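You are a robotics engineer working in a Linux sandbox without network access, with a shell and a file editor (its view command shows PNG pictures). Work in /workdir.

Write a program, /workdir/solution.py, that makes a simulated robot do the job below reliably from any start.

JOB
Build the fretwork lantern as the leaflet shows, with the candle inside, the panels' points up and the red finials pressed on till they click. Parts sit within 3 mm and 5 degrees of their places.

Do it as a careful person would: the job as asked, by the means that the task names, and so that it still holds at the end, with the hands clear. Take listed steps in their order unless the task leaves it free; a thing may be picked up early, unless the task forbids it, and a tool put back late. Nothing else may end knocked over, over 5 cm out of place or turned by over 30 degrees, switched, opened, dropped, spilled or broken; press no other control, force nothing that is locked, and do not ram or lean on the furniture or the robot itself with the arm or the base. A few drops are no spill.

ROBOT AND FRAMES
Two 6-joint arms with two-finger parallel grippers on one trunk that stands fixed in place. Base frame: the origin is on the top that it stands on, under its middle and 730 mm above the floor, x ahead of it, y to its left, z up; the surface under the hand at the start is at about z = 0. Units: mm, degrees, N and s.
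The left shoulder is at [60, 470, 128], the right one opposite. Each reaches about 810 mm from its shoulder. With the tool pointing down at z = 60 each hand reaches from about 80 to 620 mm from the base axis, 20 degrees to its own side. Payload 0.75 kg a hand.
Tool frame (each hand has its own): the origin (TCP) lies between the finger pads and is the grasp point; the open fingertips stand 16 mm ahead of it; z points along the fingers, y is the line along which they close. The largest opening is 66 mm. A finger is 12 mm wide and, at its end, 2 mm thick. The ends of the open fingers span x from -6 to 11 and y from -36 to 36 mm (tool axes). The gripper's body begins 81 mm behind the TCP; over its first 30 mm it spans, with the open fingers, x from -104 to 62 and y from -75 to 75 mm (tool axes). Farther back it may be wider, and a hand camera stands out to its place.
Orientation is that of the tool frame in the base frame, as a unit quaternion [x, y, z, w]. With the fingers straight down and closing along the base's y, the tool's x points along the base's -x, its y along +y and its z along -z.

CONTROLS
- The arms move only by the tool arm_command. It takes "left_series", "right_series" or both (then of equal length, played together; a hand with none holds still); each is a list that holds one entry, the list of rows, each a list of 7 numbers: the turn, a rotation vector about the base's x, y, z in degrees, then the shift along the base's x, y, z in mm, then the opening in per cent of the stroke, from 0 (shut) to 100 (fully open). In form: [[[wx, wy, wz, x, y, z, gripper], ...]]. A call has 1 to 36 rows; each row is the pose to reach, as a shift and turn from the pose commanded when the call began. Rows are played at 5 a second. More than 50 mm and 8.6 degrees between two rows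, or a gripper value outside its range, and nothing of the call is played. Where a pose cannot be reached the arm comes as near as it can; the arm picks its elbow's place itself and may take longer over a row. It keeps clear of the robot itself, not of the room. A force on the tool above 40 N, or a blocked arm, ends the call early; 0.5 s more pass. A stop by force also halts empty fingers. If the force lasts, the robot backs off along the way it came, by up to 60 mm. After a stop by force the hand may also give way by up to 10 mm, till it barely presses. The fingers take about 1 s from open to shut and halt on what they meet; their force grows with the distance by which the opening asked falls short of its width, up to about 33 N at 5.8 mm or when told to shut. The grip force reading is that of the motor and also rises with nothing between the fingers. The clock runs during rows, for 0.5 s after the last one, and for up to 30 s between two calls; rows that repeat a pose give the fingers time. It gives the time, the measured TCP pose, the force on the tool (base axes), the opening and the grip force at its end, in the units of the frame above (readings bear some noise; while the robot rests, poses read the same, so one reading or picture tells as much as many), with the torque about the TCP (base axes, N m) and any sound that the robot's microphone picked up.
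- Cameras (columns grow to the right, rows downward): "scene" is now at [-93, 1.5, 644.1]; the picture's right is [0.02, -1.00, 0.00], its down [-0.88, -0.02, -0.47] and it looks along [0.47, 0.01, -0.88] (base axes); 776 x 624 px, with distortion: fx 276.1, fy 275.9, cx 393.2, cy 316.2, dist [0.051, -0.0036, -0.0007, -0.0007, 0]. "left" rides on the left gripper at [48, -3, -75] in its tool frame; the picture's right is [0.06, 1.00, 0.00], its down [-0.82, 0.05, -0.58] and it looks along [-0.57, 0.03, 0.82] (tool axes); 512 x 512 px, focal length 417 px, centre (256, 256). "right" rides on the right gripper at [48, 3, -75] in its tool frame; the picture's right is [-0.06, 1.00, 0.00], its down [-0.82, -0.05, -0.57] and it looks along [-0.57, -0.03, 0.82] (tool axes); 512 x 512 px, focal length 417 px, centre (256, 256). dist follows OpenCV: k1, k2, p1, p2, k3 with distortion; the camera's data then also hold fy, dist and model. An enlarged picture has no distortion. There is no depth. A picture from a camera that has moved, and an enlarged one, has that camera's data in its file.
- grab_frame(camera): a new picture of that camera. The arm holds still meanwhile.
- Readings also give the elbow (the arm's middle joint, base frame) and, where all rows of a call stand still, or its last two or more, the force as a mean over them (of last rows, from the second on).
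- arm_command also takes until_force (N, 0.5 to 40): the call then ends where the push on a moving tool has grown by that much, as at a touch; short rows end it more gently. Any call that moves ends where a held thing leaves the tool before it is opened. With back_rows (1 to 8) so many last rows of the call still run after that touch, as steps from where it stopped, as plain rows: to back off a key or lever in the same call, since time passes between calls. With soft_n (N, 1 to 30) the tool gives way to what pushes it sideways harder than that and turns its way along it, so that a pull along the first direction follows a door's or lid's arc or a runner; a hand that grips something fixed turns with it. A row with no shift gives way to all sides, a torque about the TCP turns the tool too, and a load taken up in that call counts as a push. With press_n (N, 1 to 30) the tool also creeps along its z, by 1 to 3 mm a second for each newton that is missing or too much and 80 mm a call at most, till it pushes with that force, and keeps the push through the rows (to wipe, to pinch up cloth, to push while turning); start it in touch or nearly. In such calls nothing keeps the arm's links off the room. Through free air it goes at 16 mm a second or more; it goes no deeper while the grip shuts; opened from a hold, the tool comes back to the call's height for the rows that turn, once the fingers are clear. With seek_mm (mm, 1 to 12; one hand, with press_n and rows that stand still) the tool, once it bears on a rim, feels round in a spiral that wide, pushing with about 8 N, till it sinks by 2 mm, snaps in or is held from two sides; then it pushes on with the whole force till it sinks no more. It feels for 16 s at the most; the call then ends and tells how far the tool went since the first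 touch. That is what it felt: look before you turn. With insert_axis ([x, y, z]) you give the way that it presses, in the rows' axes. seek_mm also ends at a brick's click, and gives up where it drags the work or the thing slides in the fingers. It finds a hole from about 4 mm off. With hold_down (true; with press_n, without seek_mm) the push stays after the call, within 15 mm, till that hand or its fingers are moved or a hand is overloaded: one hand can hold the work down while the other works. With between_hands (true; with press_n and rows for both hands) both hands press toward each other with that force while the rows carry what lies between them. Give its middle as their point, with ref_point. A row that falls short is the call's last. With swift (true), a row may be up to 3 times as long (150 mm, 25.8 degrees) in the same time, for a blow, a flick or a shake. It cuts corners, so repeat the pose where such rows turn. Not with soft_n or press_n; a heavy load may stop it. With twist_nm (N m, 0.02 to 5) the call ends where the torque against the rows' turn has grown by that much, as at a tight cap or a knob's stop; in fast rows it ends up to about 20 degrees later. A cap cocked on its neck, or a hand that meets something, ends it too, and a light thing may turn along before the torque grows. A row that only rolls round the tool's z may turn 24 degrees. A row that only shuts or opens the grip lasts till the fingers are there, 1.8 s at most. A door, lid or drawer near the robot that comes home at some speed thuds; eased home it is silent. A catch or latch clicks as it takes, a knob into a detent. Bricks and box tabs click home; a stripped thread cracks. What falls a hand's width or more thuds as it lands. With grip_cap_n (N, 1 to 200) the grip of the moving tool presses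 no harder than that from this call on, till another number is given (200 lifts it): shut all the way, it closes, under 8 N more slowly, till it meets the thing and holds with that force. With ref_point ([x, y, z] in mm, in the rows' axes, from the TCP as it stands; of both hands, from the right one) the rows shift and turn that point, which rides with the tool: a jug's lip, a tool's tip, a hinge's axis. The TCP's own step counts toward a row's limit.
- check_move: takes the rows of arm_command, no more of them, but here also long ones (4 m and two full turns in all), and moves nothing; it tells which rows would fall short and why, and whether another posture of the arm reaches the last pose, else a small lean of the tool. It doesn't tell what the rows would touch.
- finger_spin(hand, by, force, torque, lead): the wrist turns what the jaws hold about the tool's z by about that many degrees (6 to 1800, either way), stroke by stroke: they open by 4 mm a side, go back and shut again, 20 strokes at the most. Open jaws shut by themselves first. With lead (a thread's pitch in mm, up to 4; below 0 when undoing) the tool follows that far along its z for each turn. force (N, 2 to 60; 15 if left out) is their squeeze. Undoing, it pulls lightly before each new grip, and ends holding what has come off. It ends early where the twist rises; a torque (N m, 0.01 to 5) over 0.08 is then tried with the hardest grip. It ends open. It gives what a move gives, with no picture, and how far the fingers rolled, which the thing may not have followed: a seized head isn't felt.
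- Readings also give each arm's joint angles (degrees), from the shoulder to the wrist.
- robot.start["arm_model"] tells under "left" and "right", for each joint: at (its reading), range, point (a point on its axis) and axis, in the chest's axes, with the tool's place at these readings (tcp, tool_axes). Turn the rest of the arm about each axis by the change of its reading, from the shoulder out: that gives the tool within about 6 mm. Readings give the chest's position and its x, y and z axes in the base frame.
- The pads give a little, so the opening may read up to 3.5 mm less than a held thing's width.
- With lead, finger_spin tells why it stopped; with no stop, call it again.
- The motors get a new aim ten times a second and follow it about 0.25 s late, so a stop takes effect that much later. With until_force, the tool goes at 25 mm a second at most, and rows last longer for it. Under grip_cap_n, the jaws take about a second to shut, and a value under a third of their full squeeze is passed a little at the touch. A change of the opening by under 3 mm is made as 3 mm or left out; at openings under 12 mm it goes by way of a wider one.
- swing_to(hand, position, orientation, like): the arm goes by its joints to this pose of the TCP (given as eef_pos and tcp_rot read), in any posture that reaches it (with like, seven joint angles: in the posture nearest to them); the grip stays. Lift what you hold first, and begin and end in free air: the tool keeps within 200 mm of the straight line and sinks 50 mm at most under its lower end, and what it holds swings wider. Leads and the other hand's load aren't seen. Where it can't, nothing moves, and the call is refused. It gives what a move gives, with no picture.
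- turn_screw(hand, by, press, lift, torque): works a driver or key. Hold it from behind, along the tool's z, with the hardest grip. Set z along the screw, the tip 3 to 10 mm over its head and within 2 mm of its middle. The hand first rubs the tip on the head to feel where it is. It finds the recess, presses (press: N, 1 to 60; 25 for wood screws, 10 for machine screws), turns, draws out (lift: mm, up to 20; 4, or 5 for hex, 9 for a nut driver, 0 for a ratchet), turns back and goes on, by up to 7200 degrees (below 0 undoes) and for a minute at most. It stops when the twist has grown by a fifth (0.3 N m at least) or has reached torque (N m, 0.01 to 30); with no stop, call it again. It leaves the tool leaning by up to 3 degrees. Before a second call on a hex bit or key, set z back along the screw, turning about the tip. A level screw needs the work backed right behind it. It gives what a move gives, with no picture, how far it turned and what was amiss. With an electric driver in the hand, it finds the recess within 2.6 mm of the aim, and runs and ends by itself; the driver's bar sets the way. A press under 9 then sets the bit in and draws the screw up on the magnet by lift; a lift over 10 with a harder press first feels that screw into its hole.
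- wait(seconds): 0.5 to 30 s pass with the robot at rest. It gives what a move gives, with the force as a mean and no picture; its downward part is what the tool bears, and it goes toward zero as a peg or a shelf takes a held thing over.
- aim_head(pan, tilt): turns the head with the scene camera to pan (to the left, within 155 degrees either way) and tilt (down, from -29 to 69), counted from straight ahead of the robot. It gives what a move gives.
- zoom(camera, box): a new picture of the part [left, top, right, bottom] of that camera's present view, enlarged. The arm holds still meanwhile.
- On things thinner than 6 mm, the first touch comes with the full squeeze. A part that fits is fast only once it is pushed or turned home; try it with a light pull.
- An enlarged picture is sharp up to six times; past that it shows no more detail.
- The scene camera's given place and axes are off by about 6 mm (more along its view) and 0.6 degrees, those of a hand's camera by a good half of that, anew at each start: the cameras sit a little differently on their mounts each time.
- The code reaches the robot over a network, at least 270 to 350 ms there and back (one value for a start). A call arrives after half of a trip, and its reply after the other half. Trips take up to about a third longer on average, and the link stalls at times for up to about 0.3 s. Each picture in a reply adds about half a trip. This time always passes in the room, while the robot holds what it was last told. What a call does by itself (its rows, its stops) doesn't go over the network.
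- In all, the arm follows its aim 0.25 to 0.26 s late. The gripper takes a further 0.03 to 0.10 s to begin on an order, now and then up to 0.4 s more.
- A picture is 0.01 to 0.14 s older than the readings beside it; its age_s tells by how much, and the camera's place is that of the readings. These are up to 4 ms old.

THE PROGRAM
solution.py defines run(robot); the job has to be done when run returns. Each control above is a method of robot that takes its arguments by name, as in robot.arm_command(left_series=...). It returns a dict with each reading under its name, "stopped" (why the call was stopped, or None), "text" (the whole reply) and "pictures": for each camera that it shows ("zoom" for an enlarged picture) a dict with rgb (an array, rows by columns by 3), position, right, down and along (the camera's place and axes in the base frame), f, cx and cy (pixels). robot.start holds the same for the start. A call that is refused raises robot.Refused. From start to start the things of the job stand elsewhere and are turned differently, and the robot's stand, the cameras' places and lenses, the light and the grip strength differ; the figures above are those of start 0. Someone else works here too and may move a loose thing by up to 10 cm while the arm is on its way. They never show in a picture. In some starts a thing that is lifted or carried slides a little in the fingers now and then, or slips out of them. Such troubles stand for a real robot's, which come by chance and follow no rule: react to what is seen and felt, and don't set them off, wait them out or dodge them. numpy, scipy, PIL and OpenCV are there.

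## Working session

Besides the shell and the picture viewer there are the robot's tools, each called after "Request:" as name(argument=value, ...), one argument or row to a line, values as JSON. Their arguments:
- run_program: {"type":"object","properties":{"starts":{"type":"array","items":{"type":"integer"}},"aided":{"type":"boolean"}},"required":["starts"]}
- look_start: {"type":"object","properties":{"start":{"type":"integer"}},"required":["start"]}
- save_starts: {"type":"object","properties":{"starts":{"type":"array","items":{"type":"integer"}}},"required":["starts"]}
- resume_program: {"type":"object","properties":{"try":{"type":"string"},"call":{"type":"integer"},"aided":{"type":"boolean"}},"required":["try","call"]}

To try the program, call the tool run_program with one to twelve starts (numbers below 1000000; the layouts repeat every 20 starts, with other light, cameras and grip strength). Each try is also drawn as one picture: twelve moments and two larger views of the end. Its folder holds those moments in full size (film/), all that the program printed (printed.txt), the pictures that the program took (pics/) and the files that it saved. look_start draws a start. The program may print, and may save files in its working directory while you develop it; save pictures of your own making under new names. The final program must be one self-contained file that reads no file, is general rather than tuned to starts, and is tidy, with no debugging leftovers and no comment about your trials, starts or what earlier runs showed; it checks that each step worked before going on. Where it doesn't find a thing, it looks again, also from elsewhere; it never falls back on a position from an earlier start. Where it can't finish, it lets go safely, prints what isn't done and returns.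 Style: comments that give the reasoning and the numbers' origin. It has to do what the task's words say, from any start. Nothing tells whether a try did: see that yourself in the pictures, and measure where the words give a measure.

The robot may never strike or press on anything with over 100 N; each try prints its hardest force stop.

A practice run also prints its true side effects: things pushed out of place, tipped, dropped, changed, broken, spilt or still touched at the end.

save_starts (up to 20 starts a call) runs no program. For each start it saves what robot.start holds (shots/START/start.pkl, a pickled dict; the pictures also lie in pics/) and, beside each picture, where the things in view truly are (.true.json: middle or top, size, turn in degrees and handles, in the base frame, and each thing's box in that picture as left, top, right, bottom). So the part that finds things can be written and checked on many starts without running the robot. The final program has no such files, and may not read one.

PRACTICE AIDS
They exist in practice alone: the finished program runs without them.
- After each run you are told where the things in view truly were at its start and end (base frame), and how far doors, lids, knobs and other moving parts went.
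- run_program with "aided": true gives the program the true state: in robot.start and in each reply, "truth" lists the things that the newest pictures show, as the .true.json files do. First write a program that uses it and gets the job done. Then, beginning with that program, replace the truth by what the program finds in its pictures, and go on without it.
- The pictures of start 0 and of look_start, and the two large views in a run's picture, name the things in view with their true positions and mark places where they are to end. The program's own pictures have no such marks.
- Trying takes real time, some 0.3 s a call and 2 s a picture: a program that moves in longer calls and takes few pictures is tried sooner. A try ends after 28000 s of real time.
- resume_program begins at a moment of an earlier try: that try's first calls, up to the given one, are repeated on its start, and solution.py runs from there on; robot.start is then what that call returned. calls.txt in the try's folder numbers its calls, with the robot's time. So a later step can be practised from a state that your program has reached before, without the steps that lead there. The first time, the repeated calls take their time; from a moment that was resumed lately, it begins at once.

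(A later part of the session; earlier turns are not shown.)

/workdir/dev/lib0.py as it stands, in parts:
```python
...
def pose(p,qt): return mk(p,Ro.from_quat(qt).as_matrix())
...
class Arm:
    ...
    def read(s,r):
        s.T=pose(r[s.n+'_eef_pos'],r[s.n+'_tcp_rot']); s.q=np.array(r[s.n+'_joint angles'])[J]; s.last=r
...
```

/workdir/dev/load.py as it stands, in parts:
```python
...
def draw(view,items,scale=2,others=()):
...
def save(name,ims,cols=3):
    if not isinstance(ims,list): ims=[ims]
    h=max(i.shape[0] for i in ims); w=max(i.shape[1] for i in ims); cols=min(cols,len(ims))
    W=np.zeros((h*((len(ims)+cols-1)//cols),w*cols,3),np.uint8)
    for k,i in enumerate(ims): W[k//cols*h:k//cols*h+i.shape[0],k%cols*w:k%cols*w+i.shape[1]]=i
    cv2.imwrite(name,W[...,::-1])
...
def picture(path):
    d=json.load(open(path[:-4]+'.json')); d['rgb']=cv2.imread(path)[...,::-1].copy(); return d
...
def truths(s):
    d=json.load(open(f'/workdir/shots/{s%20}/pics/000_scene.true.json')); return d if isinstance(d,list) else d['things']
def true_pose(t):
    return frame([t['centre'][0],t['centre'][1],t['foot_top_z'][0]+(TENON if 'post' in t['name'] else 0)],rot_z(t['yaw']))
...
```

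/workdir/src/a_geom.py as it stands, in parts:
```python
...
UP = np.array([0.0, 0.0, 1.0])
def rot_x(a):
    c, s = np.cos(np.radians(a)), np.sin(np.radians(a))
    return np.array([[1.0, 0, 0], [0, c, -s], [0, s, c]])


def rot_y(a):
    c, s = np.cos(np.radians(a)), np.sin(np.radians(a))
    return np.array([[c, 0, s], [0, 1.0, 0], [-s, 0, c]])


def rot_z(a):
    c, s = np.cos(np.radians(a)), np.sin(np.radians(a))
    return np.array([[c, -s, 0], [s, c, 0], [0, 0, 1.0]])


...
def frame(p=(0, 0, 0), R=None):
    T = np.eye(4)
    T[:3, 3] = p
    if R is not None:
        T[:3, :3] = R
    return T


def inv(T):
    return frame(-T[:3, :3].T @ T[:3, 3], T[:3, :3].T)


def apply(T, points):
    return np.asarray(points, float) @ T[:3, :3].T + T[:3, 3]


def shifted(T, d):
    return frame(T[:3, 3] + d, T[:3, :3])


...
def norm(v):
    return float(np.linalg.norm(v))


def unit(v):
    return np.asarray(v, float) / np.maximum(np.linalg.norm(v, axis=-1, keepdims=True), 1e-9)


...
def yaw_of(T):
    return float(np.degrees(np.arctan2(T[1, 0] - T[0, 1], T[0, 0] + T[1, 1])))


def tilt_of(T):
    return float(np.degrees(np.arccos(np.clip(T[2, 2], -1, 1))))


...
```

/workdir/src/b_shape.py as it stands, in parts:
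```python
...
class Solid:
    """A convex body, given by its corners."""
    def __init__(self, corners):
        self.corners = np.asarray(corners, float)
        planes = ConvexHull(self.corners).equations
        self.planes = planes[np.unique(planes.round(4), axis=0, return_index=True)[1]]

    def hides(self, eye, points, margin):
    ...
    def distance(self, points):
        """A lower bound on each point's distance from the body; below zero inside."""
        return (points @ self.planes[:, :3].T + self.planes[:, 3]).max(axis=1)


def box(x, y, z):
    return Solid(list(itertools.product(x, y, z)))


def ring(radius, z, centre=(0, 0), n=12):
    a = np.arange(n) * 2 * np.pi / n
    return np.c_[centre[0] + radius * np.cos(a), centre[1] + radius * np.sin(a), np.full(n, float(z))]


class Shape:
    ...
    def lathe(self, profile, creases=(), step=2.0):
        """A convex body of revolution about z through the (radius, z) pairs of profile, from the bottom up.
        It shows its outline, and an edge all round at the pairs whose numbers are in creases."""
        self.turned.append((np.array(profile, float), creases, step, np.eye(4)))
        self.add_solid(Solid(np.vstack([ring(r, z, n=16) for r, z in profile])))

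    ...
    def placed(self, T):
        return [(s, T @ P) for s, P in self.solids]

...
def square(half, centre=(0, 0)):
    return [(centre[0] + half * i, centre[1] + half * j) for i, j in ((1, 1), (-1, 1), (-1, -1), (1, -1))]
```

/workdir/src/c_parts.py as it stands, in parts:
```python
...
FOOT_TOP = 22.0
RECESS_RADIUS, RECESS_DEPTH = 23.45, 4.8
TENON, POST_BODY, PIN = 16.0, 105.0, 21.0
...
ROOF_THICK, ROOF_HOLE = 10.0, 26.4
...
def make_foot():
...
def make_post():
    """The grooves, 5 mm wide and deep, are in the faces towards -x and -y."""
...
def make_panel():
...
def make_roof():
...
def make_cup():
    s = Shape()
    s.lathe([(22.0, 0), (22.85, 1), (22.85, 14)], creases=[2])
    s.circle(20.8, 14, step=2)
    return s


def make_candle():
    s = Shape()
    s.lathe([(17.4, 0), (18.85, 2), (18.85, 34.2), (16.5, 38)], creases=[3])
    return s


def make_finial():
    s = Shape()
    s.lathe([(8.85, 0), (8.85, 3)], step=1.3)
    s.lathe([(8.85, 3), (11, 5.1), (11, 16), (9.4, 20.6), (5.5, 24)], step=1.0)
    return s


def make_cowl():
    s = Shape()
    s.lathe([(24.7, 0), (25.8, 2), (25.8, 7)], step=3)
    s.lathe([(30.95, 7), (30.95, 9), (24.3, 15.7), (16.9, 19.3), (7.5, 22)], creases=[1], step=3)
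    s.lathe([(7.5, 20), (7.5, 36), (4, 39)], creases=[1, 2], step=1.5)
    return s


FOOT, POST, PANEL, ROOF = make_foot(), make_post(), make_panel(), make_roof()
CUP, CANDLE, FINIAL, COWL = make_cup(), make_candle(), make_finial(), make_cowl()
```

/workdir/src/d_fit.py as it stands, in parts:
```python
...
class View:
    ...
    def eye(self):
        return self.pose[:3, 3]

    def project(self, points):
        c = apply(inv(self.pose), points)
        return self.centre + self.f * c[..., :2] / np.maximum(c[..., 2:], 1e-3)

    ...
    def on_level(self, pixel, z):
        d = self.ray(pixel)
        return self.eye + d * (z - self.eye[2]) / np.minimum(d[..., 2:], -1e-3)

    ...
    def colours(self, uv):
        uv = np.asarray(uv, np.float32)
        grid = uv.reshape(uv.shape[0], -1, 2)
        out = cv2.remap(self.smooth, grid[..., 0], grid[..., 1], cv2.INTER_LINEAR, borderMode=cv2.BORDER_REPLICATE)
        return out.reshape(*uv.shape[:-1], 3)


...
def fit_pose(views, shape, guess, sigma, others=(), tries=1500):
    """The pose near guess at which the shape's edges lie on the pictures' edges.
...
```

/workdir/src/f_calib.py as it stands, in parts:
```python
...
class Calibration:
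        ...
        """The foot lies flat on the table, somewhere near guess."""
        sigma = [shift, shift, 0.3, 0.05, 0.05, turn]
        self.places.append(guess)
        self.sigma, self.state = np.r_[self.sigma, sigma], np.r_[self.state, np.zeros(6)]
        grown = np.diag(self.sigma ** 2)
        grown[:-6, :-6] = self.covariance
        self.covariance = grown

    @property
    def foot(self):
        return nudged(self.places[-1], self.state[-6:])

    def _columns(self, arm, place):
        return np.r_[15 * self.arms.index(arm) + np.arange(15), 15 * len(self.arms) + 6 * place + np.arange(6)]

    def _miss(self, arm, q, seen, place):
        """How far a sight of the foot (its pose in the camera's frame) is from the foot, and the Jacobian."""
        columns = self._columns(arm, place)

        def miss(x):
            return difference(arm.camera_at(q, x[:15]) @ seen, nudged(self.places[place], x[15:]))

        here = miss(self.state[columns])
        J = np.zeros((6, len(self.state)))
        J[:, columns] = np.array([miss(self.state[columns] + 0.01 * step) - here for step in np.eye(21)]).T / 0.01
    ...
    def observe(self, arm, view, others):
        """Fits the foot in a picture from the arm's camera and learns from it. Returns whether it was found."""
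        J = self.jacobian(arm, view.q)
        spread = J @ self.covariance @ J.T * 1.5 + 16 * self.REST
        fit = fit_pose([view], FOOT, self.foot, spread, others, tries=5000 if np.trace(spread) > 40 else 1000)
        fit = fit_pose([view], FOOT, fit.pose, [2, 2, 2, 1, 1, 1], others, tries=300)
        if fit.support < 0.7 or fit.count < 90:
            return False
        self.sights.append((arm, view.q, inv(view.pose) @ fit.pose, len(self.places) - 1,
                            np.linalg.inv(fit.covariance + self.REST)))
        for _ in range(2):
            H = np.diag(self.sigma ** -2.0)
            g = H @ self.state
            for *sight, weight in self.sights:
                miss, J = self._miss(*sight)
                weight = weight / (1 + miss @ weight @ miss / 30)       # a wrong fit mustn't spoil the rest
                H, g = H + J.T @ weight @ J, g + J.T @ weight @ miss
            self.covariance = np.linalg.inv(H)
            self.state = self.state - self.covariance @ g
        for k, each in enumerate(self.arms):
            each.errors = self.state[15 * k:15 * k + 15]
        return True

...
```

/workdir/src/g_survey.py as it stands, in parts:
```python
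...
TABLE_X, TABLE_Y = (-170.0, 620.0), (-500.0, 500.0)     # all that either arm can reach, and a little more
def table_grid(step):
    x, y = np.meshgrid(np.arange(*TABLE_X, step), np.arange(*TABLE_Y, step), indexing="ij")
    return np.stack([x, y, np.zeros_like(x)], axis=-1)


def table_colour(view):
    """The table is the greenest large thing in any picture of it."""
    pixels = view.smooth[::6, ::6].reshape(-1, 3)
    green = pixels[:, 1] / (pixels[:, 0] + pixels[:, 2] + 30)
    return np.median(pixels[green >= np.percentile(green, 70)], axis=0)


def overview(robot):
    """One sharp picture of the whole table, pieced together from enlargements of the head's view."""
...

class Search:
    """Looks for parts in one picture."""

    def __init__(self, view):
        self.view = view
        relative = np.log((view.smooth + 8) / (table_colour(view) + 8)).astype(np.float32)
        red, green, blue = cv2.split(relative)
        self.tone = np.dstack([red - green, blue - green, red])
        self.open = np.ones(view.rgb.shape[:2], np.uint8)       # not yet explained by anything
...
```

```bash
cd /workdir && python3 - <<'E'
import re
s=open('src/a_geom.py').read()
s=s.replace('''def unit(v):''','''def lengths(v):
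    return np.linalg.norm(v, axis=-1)


def unit(v):''')
open('src/a_geom.py','w').write(s)

s=open('src/b_shape.py').read()
s=s.replace('''        planes = ConvexHull(self.corners).equations
        self.planes = planes[np.unique(planes.round(4), axis=0, return_index=True)[1]]
''','''        hull = ConvexHull(self.corners)
        self.planes = hull.equations[np.unique(hull.equations.round(4), axis=0, return_index=True)[1]]
        self.triangles = self.corners[hull.simplices]

    def surface(self, step):
        """Points all over the body's faces, about step apart, and its corners."""
        points = []
        for a, b, c in self.triangles:
            n = int(np.ceil(1.5 * lengths([a - b, b - c, c - a]).max() / step))
            points += [a + (i * (b - a) + j * (c - a)) / n for i in range(n + 1) for j in range(n + 1 - i)]
        points = np.array(points)
        return np.vstack([self.corners, points[np.unique(np.round(points / step), axis=0, return_index=True)[1]]])
''')
open('src/b_shape.py','w').write(s)

s=open('src/c_parts.py').read()
i=s.index('FOOT, POST, PANEL')
s=s[:i]+'''class Rest:
    """A way for a part to lie on the table: its pose, the yaws worth trying, and how far off that may be."""

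    def __init__(self, R, z, yaws, tilt=1.0):
        self.pose, self.yaws = frame([0, 0, z], R), list(yaws)
        turn = 0.5 * (self.yaws[1] - self.yaws[0]) if len(self.yaws) > 1 else 0.1
        self.sigma = [4.0, 4.0, 2.0 + tilt / 2, tilt, tilt, turn]


class Kind:
    """What is known of one sort of part.

    tone is its colour against the table's: the logarithms of red to green, of blue to green, and of red.
    core are points spread through its body. turns are the turns about its axis that leave it the same.
    holds are the ways to take it: the bearing of the hand's camera, and the point that the fingertips reach.
    It is width wide between the fingers, and sinks by entry from the first touch to its seat.
    """

    def __init__(self, name, count, shape, tone, core, rests, turns, holds, width, entry):
        self.name, self.count, self.shape, self.tone, self.core = name, count, shape, np.float32(tone), np.array(core)
        self.rests, self.turns, self.holds, self.width, self.entry = rests, list(turns), holds, width, entry
        self.round = len(self.turns) > 4
        self.cloud = np.vstack([solid.surface(7.0) for solid, _ in shape.solids])


FLAT, ON_SIDE, UPSIDE_DOWN = np.eye(3), rot_y(90), rot_y(180)
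QUARTERS, ALL_ROUND = range(0, 360, 90), range(0, 360, 15)
PLATE = np.vstack([ring(34, 0, n=8), [(*c, 0) for c in square(55) + [(56, 0), (0, 56), (-56, 0), (0, -56)]]])

FOOT = Kind("foot", 1, make_foot(), (0.41, -0.27, 0.3), PLATE + 20 * UP,
            [Rest(FLAT, 0, range(0, 90, 10))], QUARTERS,
            [(b, (0, (64 + RECESS_RADIUS) / 2, FOOT_TOP - 4.0)) for b in (0, 180)], 64 - RECESS_RADIUS, 0.0)
CUP = Kind("cup", 1, make_cup(), (0.35, -0.68, 0.15), np.vstack([ring(17, 7, n=8), ring(7, 4, n=4)]),
           [Rest(FLAT, 0, [0])], ALL_ROUND, [(0, (0, 0, 6.0))], 46.0, RECESS_DEPTH)
CANDLE = Kind("candle", 1, make_candle(), (0.6, -0.61, 0.6), np.vstack([ring(13, z, n=6) for z in (6, 32)]),
              [Rest(FLAT, 0, [0]), Rest(ON_SIDE, 19, range(0, 360, 30))], ALL_ROUND, [(0, (0, 0, 17.0))], 38.0, 12.0)
POST = Kind("post", 4, make_post(), (0.19, -0.17, 0.4),
            [(x, y, z) for z in (5, 35, 70, 100) for x, y in square(6.5)] + [(0, 0, 115)],
            [Rest(FLAT, 20, range(0, 360, 30))] + [Rest(ON_SIDE @ rot_z(a), 10, range(0, 360, 15)) for a in QUARTERS],
            [0], [(b, (0, 0, 76.0)) for b in QUARTERS], 20.0, TENON)
PANEL = Kind("panel", 4, make_panel(), (0.32, -0.29, -0.35),
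             [(x, 0, z) for x in (-35, 0, 35) for z in (25, 50, 75, 99)],
             [Rest(FLAT, 4, range(0, 180, 12), tilt=2.0)] + [Rest(rot_x(90), 2, range(0, 360, 12))],
             (0, 180), [(0, (20, 0, 79.0))], 4.0, POST_BODY)
ROOF = Kind("roof", 1, make_roof(), (0.43, -0.28, 0.22), PLATE + 8 * UP,
            [Rest(FLAT, 10, range(0, 90, 10), tilt=4.0)], QUARTERS,
            [(b, (0, (62 + ROOF_HOLE) / 2, 1.0)) for b in (0, 180)], 62 - ROOF_HOLE, PIN)
FINIAL = Kind("finial", 4, make_finial(), (0.93, 0.15, 0.3), np.vstack([ring(6, z, n=4) for z in (6, 17)]),
              [Rest(FLAT, 0, [0]), Rest(ON_SIDE, 11, range(0, 360, 30))], ALL_ROUND, [(0, (0, 0, 5.0))], 22.0,
              PIN - ROOF_THICK)
COWL = Kind("cowl", 1, make_cowl(), (0.31, -0.6, 0.1), np.vstack([ring(24, 10, n=8), ring(13, 17, n=4), [(0, 0, 30)]]),
            [Rest(FLAT, 0, [0])], ALL_ROUND, [(0, (0, 0, 24.0))], 15.0, 7.0)
'''
open('src/c_parts.py','w').write(s)

s=open('src/f_calib.py').read()
s=s.replace('[view], FOOT,','[view], FOOT.shape,')
open('src/f_calib.py','w').write(s)

s=open('src/d_fit.py').read()
s=s.replace('''    @property
    def sigma(self):
        return np.sqrt(np.diag(self.covariance))
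''','''    @property
    def sigma(self):
        return np.sqrt(np.diag(self.covariance))

    @property
    def merit(self):
        """For choosing among fits: edges found count for it, and edges missed count double against it."""
        return self.count * (3 * self.support - 2)
''')
open('src/d_fit.py','w').write(s)

s=open('src/g_survey.py').read()
i=s.index('class Search:')
s=s[:i]+'''def sample(image, uv):
    """The image's values at these pixels; zero outside it."""
    u, v = np.round(uv[..., 0]).astype(int), np.round(uv[..., 1]).astype(int)
    inside = (u >= 0) & (u < image.shape[1]) & (v >= 0) & (v < image.shape[0])
    return image[v * inside, u * inside] * inside


class Search:
    """Looks for parts in one picture."""
    TONE_SPREAD = np.float32([0.11, 0.13, 0.45])

    def __init__(self, view, solids):
        self.view, self.solids = view, []
        red, green, blue = cv2.split(np.log((view.smooth + 8) / (table_colour(view) + 8)).astype(np.float32))
        self.tone = np.dstack([red - green, blue - green, red])
        self.open = np.ones(view.rgb.shape[:2], np.uint8)       # where nothing known is seen
        self.explain(solids)

    def explain(self, solids):
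        self.solids += solids
        for solid, T in solids:
            corners = apply(T, solid.corners)
            if (apply(inv(self.view.pose), corners)[:, 2] > 5).all():
                cv2.fillConvexPoly(self.open, cv2.convexHull(np.round(self.view.project(corners)).astype(np.int32)), 0)

    def proposals(self, kind, rest, likeness):
        """Poses of a part, resting as rest, at which the points of its core show its colour."""
        core = apply(rest.pose, kind.core)
        middle = core.mean(axis=0) * (1, 1, 0)
        grid = table_grid(4.0).reshape(-1, 3)
        near = cv2.dilate((likeness > 0.4).astype(np.uint8), np.ones((7, 7)))
        grid = grid[np.mean([sample(near, self.view.project(grid + p - middle)) for p in core], axis=0) > 0.15]
        if not len(grid):
            return
        marks = np.array([sample(likeness, self.view.project(grid[:, None] + (core - middle) @ rot_z(yaw).T)).mean(1)
                          for yaw in rest.yaws])
        for _ in range(kind.count * (2 + len(rest.yaws))):
            k, i = np.unravel_index(marks.argmax(), marks.shape)
            if marks[k, i] < 0.3:
                return
            yield frame(grid[i], rot_z(rest.yaws[k])) @ shifted(rest.pose, -middle)
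            marks[k, lengths(grid - grid[i]) < 18] = 0

    def is_free(self, kind, T):
        core = apply(T, kind.core)
        return all((solid.distance(apply(inv(P), core)) < 0).mean() < 0.15 for solid, P in self.solids)

    def find(self, kind, count, rests):
        """The poses of up to count parts of this kind. Each one found hides what is behind it."""
        likeness = np.exp(-0.5 * (((self.tone - kind.tone) / self.TONE_SPREAD) ** 2).sum(axis=2))
        found = []
        for least in (0.85, 0.7):
            if len(found) == count:
                break
            unexplained = np.where(self.open, likeness, np.float32(0.25))
            fits = [fit_pose([self.view], kind.shape, guess, rest.sigma, self.solids, tries=500)
                    for rest in rests for guess in self.proposals(kind, rest, unexplained)]
            for fit in sorted(fits, key=lambda fit: -fit.merit):
                uv = self.view.project(apply(fit.pose, kind.core))
                shown = sample(self.open, uv) > 0
                if (len(found) < count and fit.support > least and shown.mean() > 0.35
                        and sample(likeness, uv[shown]).mean() > 0.3 and self.is_free(kind, fit.pose)):
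                    found.append(fit.pose)
                    self.explain(kind.shape.placed(fit.pose))
        return found


def find_leaflet(view):
    """The leaflet is the one large white thing on the table. It leans back from its lower edge."""
    white = (view.smooth / table_colour(view)).min(axis=2) > 1.25
    white = cv2.morphologyEx(white.astype(np.uint8), cv2.MORPH_OPEN, np.ones((3, 3)))
    ground = view.on_level(np.argwhere(white)[::5, ::-1], 0.0)
    white = cv2.morphologyEx(white, cv2.MORPH_CLOSE, np.ones((9, 9)))
    return white
'''
open('src/g_survey.py','w').write(s)
E
cat > dev/t_det.py <<'E'
exec(open('/workdir/dev/load.py').read())
class Tiles:
    def __init__(s,path): s.p,s.pics=pickle.load(open(path,'rb')); s.k=0
    def grab_frame(s,camera): return dict(pictures=dict(scene=s.p))
    def zoom(s,camera,box): s.k+=1; return dict(pictures=dict(zoom=s.pics[s.k-1]))
for s in (11,16):
    v=overview(Tiles(f'runs/019_start{s}/tiles.pkl')); S=Search(v,[]); items=[]
    for kind in (POST,PANEL,FOOT,ROOF,COWL,CUP,CANDLE,FINIAL):
        t=time.time(); f=S.find(kind,kind.count,kind.rests[:1]); items+=[(kind.shape,T) for T in f]
        print(kind.name,round(time.time()-t,1),[(*T[:3,3].round().tolist(),round(yaw_of(T)),round(tilt_of(T))) for T in f])
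    save(f'/tmp/d{s}.png',draw(v,items,1))
E
python3 dev/t_det.py
```

```text
post 3.9 [(277.0, 122.0, 22.0, -90, 0), (277.0, 176.0, 22.0, 90, 0), (280.0, 233.0, 21.0, 0, 1), (276.0, 67.0, 23.0, -1, 0)]
panel 3.8 [(419.0, 115.0, 4.0, -1, 5), (412.0, 165.0, 3.0, 0, 3)]
foot 0.6 [(420.0, -66.0, 6.0, -2, 0)]
roof 0.5 [(449.0, -264.0, 17.0, 0, 0)]
cowl 0.2 [(40.0, -195.0, 5.0, 0, 0)]
cup 0.2 [(249.0, -31.0, 3.0, 0, 0)]
candle 0.2 [(230.0, -232.0, 4.0, 0, 0)]
finial 0.1 []
post 4.1 [(285.0, 173.0, 21.0, 0, 1), (286.0, 336.0, 19.0, 0, 1), (286.0, 282.0, 20.0, 90, 1), (287.0, 228.0, 19.0, -90, 1)]
panel 4.1 [(417.0, 169.0, 4.0, 0, 2), (416.0, 219.0, 4.0, 180, 2), (413.0, 267.0, 6.0, 180, 2), (412.0, 316.0, 8.0, 0, 3)]
foot 0.6 [(437.0, 57.0, 2.0, 45, 1)]
roof 0.6 [(406.0, -151.0, 13.0, 62, 7)]
cowl 0.2 [(118.0, -248.0, -1.0, 0, 1)]
cup 0.2 [(257.0, -178.0, 0.0, 0, 0)]
candle 0.2 [(245.0, -13.0, 0.0, 0, 0)]
finial 0.2 []
```

```bash
cd /workdir && cat >> dev/t_det.py <<'E'
    for kind in (FINIAL,PANEL):
      for t in truths(s):
        if kind.name in t['name']:
            T=shifted(true_pose(t),[11,-1,0] if s==16 else [2,-8,4]); f=fit_pose([v],kind.shape,T,kind.rests[0].sigma,[x for x in S.solids if x[0] not in [a for a,_ in PANEL.shape.solids]])
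            print(kind.name,f.pose[:3,3],round(f.support,2),f.count,np.median(v.colours(v.project(apply(f.pose,kind.core))[None])[0],axis=0),np.median([S.tone[int(b),int(a)] for a,b in v.project(apply(f.pose,kind.core))],axis=0))
    print(table_colour(v))
E
python3 dev/t_det.py | grep -v '\[('; python3 -c "
import cv2
a=cv2.imread('/tmp/d11.png');print(a.shape);cv2.imwrite('/tmp/m.png',a)"
```

```text
finial 0.1 []
finial [ 399.12 -361.64    2.76] 0.75 118 [214.74  62.5   67.31] [1.22 0.19 0.41]
finial [ 250.22 -139.25    2.56] 0.73 111 [238.8   70.41  75.78] [1.23 0.2  0.5 ]
finial [ 327.27 -410.96    2.67] 0.77 115 [184.79  54.3   58.15] [1.25 0.18 0.26]
panel [406.22 213.13   8.31] 0.82 150 [111.35  84.06  49.25] [ 0.39 -0.31 -0.32]
panel [405.72 162.78   8.61] 0.82 158 [85.28 64.1  39.98] [ 0.4  -0.3  -0.49]
panel [404.12 112.09   8.5 ] 0.75 162 [81.98 61.99 40.7 ] [ 0.39 -0.29 -0.51]
panel [408.58  62.9    9.21] 0.9 162 [90.15 69.53 47.62] [ 0.38 -0.23 -0.46]
[140.98 161.37 139.37]
finial 0.2 []
finial [203.28 127.5   -2.51] 0.81 108 [225.63  65.7   64.86] [1.15 0.18 0.43]
finial [ 228.49 -266.37   -0.83] 0.79 112 [239.41  64.3   63.19] [1.25 0.19 0.47]
finial [298.15 108.63  -1.54] 0.73 113 [207.4   55.12  54.09] [1.22 0.17 0.34]
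panel [416.26 318.43   4.22] 0.78 162 [115.85  78.83  39.99] [ 0.41 -0.37 -0.21]
panel [413.72 267.17   5.32] 0.82 153 [95.56 64.75 34.18] [ 0.41 -0.3  -0.4 ]
panel [414.96 218.11   4.79] 0.81 146 [88.85 60.77 32.  ] [ 0.4  -0.31 -0.49]
panel [415.98 168.55   4.55] 0.88 162 [95.35 66.82 40.36] [ 0.38 -0.26 -0.39]
[144.81 152.88 121.99]
(1191, 2192, 3)
```

View /tmp/m.png

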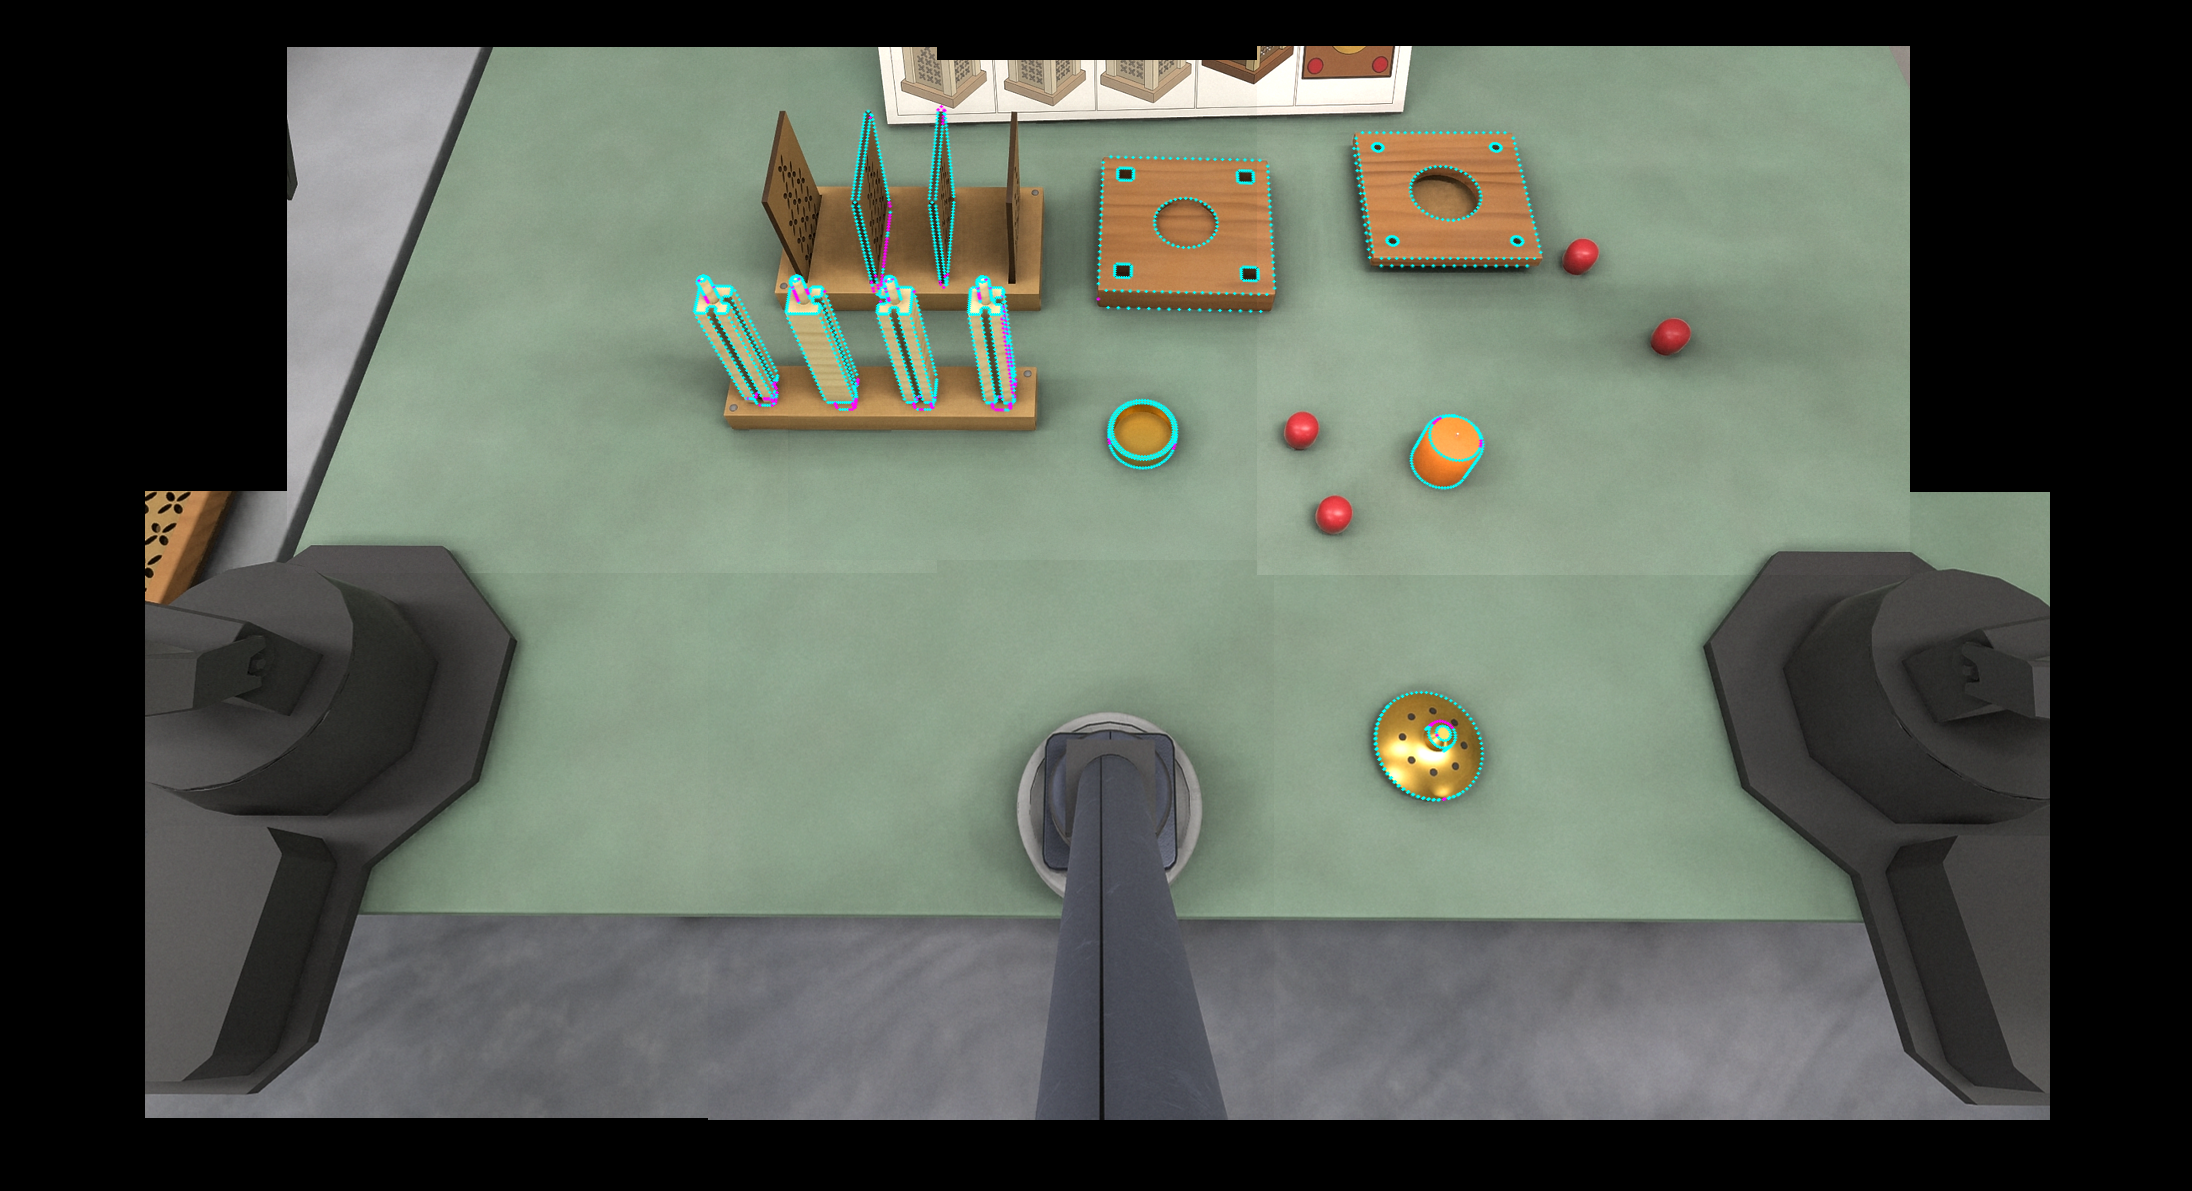

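```bash
cd /workdir && python3 - <<'E'
s=open('src/c_parts.py').read()
s=s.replace('''    """A way for a part to lie on the table: its pose, the yaws worth trying, and how far off that may be."""

    def __init__(self, R, z, yaws, tilt=1.0):
        self.pose, self.yaws = frame([0, 0, z], R), list(yaws)
''','''    """A way for a part to stand or lie: its pose, the yaws worth trying, how far off that may be,
    and the piece of rack round it, if any."""

    def __init__(self, R, z, yaws, tilt=1.0, rack=None):
        self.pose, self.yaws, self.rack = frame([0, 0, z], R), list(yaws), rack
''')
s=s.replace("[Rest(FLAT, 20, range(0, 360, 30))] + [Rest(ON_SIDE","[Rest(FLAT, 20, range(0, 360, 30), rack=box((-27, 27), (-27, 27), (-20, -0.5)))]\n            + [Rest(ON_SIDE")
s=s.replace("[Rest(FLAT, 4, range(0, 180, 12), tilt=2.0)] + [Rest(rot_x(90), 2, range(0, 360, 12))],","[Rest(FLAT, 4, range(0, 180, 12), tilt=2.0, rack=box((-51, 51), (-28, 28), (-4, 16))),\n              Rest(rot_x(90), 2, range(0, 360, 12))],")
s=s.replace("(0.32, -0.29, -0.35)","(0.37, -0.27, -0.5)").replace("(0.93, 0.15, 0.3)","(1.15, 0.17, 0.35)")
s=s.replace('''    s.lathe([(8.85, 0), (8.85, 3)], step=1.3)
    s.lathe([(8.85, 3), (11, 5.1), (11, 16), (9.4, 20.6), (5.5, 24)], step=1.0)
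''','''    s.lathe([(8.85, 0), (11, 5.1), (11, 16), (9.4, 20.6), (5.5, 24)], step=1.0)
''')
open('src/c_parts.py','w').write(s)
s=open('src/g_survey.py').read()
s=s.replace('''    TONE_SPREAD = np.float32([0.11, 0.13, 0.45])

''','''
''')
s=s.replace('''        likeness = np.exp(-0.5 * (((self.tone - kind.tone) / self.TONE_SPREAD) ** 2).sum(axis=2))
''','''        spread = np.float32([0.08, 0.1, 0.45]) + np.float32([0.12, 0.12, 0]) * np.abs(kind.tone)
        likeness = np.exp(-0.5 * (((self.tone - kind.tone) / spread) ** 2).sum(axis=2))
''')
s=s.replace('''            fits = [fit_pose([self.view], kind.shape, guess, rest.sigma, self.solids, tries=500)
                    for rest in rests for guess in self.proposals(kind, rest, unexplained)]
            for fit in sorted(fits, key=lambda fit: -fit.merit):
''','''            fits = [(self.refine(kind, rest, guess), rest)
                    for rest in rests for guess in self.proposals(kind, rest, unexplained)]
            for fit, rest in sorted(fits, key=lambda pair: -pair[0].merit):
''')
s=s.replace('''                    found.append(fit.pose)
''','''                    found.append((fit.pose, rest))
''')
s=s.replace('''    def is_free(''','''    def refine(self, kind, rest, guess):
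        rack = [(rest.rack, guess)] if rest.rack else []
        return fit_pose([self.view], kind.shape, guess, rest.sigma, self.solids + rack, tries=500)

    def is_free(''')
s=s.replace('"""The poses of up to count parts of this kind. Each','"""The pose and the rest of up to count parts of this kind. Each')
s=s[:s.index('def find_leaflet')]+'''def find_leaflet(view):
    """The leaflet is the one large white thing on the table: a card 430 wide that leans back from its lower edge."""
    white = ((view.smooth / table_colour(view)).min(axis=2) > 1.22).astype(np.uint8)
    white = cv2.morphologyEx(white, cv2.MORPH_OPEN, np.ones((4, 4)))
    _, labels, stats, middles = cv2.connectedComponentsWithStats(cv2.morphologyEx(white, cv2.MORPH_CLOSE, np.ones((25, 25))))
    on_table = np.abs(view.on_level(middles[1:], 0.0)[:, 1]) < TABLE_Y[1]
    if not on_table.any() or stats[1:, cv2.CC_STAT_AREA][on_table].max() < 8000:
        return []
    chosen = 1 + np.argmax(stats[1:, cv2.CC_STAT_AREA] * on_table)
    hull = view.on_level(cv2.convexHull(cv2.findNonZero((labels == chosen).astype(np.uint8)))[:, 0], 0.0)
    hull = cv2.approxPolyDP(hull[:, None, :2].astype(np.float32), 6.0, True)[:, 0]
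    a, b = min(((a, b) for a, b in zip(hull, np.roll(hull, 1, axis=0)) if norm(a - b) > 0.4 * lengths(hull - a).max()),
               key=lambda side: norm(side[0] + side[1]))
    along = unit(a - b) * np.sign(a[1] - b[1])
    T = frame([*a, 0], rot_z(np.degrees(np.arctan2(-along[0], along[1]))))
    reach = (hull[hull[:, 0] < max(a[0], b[0]) + 40] - a) @ along
    return [(Solid([(x, y, z) for x, z in ((-8, 0), (110, 285), (280, 0)) for y in (reach.min() - 8, reach.max() + 8)]), T)]
'''
open('src/g_survey.py','w').write(s)
s=open('dev/t_det.py').read()
s=s[:s.index('    for kind in (FINIAL,PANEL)')].replace("for T in f","for T,_ in f").replace("S=Search(v,[]);","lf=find_leaflet(v); print(lf[0][1][:3,3],yaw_of(lf[0][1]),lf[0][0].corners[:2,1]); S=Search(v,lf);")
open('dev/t_det.py','w').write(s)
E
python3 dev/t_det.py
```

```text
[546.88 172.91   0.  ] 1.892727351881839 [-435.78    8.  ]
post 4.3 [(277.0, 231.0, 22.0, 0, 0), (277.0, 122.0, 23.0, -90, 0), (277.0, 176.0, 22.0, 90, 0), (276.0, 67.0, 22.0, 1, 0)]
panel 4.0 [(411.0, 164.0, 4.0, 0, 2), (404.0, 112.0, 6.0, 0, 2), (413.0, 216.0, 2.0, -1, 2), (410.0, 63.0, 4.0, 0, 2)]
foot 0.7 [(420.0, -66.0, 6.0, -2, 0)]
roof 0.6 [(449.0, -264.0, 17.0, 0, 0)]
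cowl 0.2 [(40.0, -195.0, 5.0, 0, 0)]
cup 0.2 [(249.0, -31.0, 3.0, 0, 0)]
candle 0.2 [(230.0, -232.0, 4.0, 0, 0)]
finial 0.3 [(331.0, -415.0, -3.0, 0, 0), (404.0, -365.0, -3.0, 0, 0), (190.0, -156.0, -2.0, 0, 1), (254.0, -140.0, -3.0, 0, 1)]
[556.64 226.97   0.  ] 0.08253360437347124 [-432.22    8.  ]
post 2.0 [(286.0, 336.0, 19.0, 0, 1), (285.0, 173.0, 21.0, 0, 1), (286.0, 281.0, 20.0, 90, 1), (284.0, 227.0, 20.0, -90, 1)]
panel 3.9 [(416.0, 219.0, 4.0, 180, 2), (412.0, 266.0, 7.0, 0, 2), (414.0, 168.0, 5.0, 0, 2), (416.0, 319.0, 4.0, 0, 3)]
foot 0.6 [(437.0, 57.0, 2.0, 45, 1)]
roof 0.6 [(406.0, -151.0, 13.0, 62, 7)]
cowl 0.2 [(118.0, -248.0, -1.0, 0, 1)]
cup 0.2 [(257.0, -178.0, 0.0, 0, 0)]
candle 0.2 [(245.0, -13.0, 0.0, 0, 0)]
finial 0.3 [(480.0, -294.0, -1.0, 0, 0), (299.0, 109.0, -2.0, 0, 0), (229.0, -267.0, -2.0, 0, 0), (203.0, 127.0, -3.0, 0, 1)]
```

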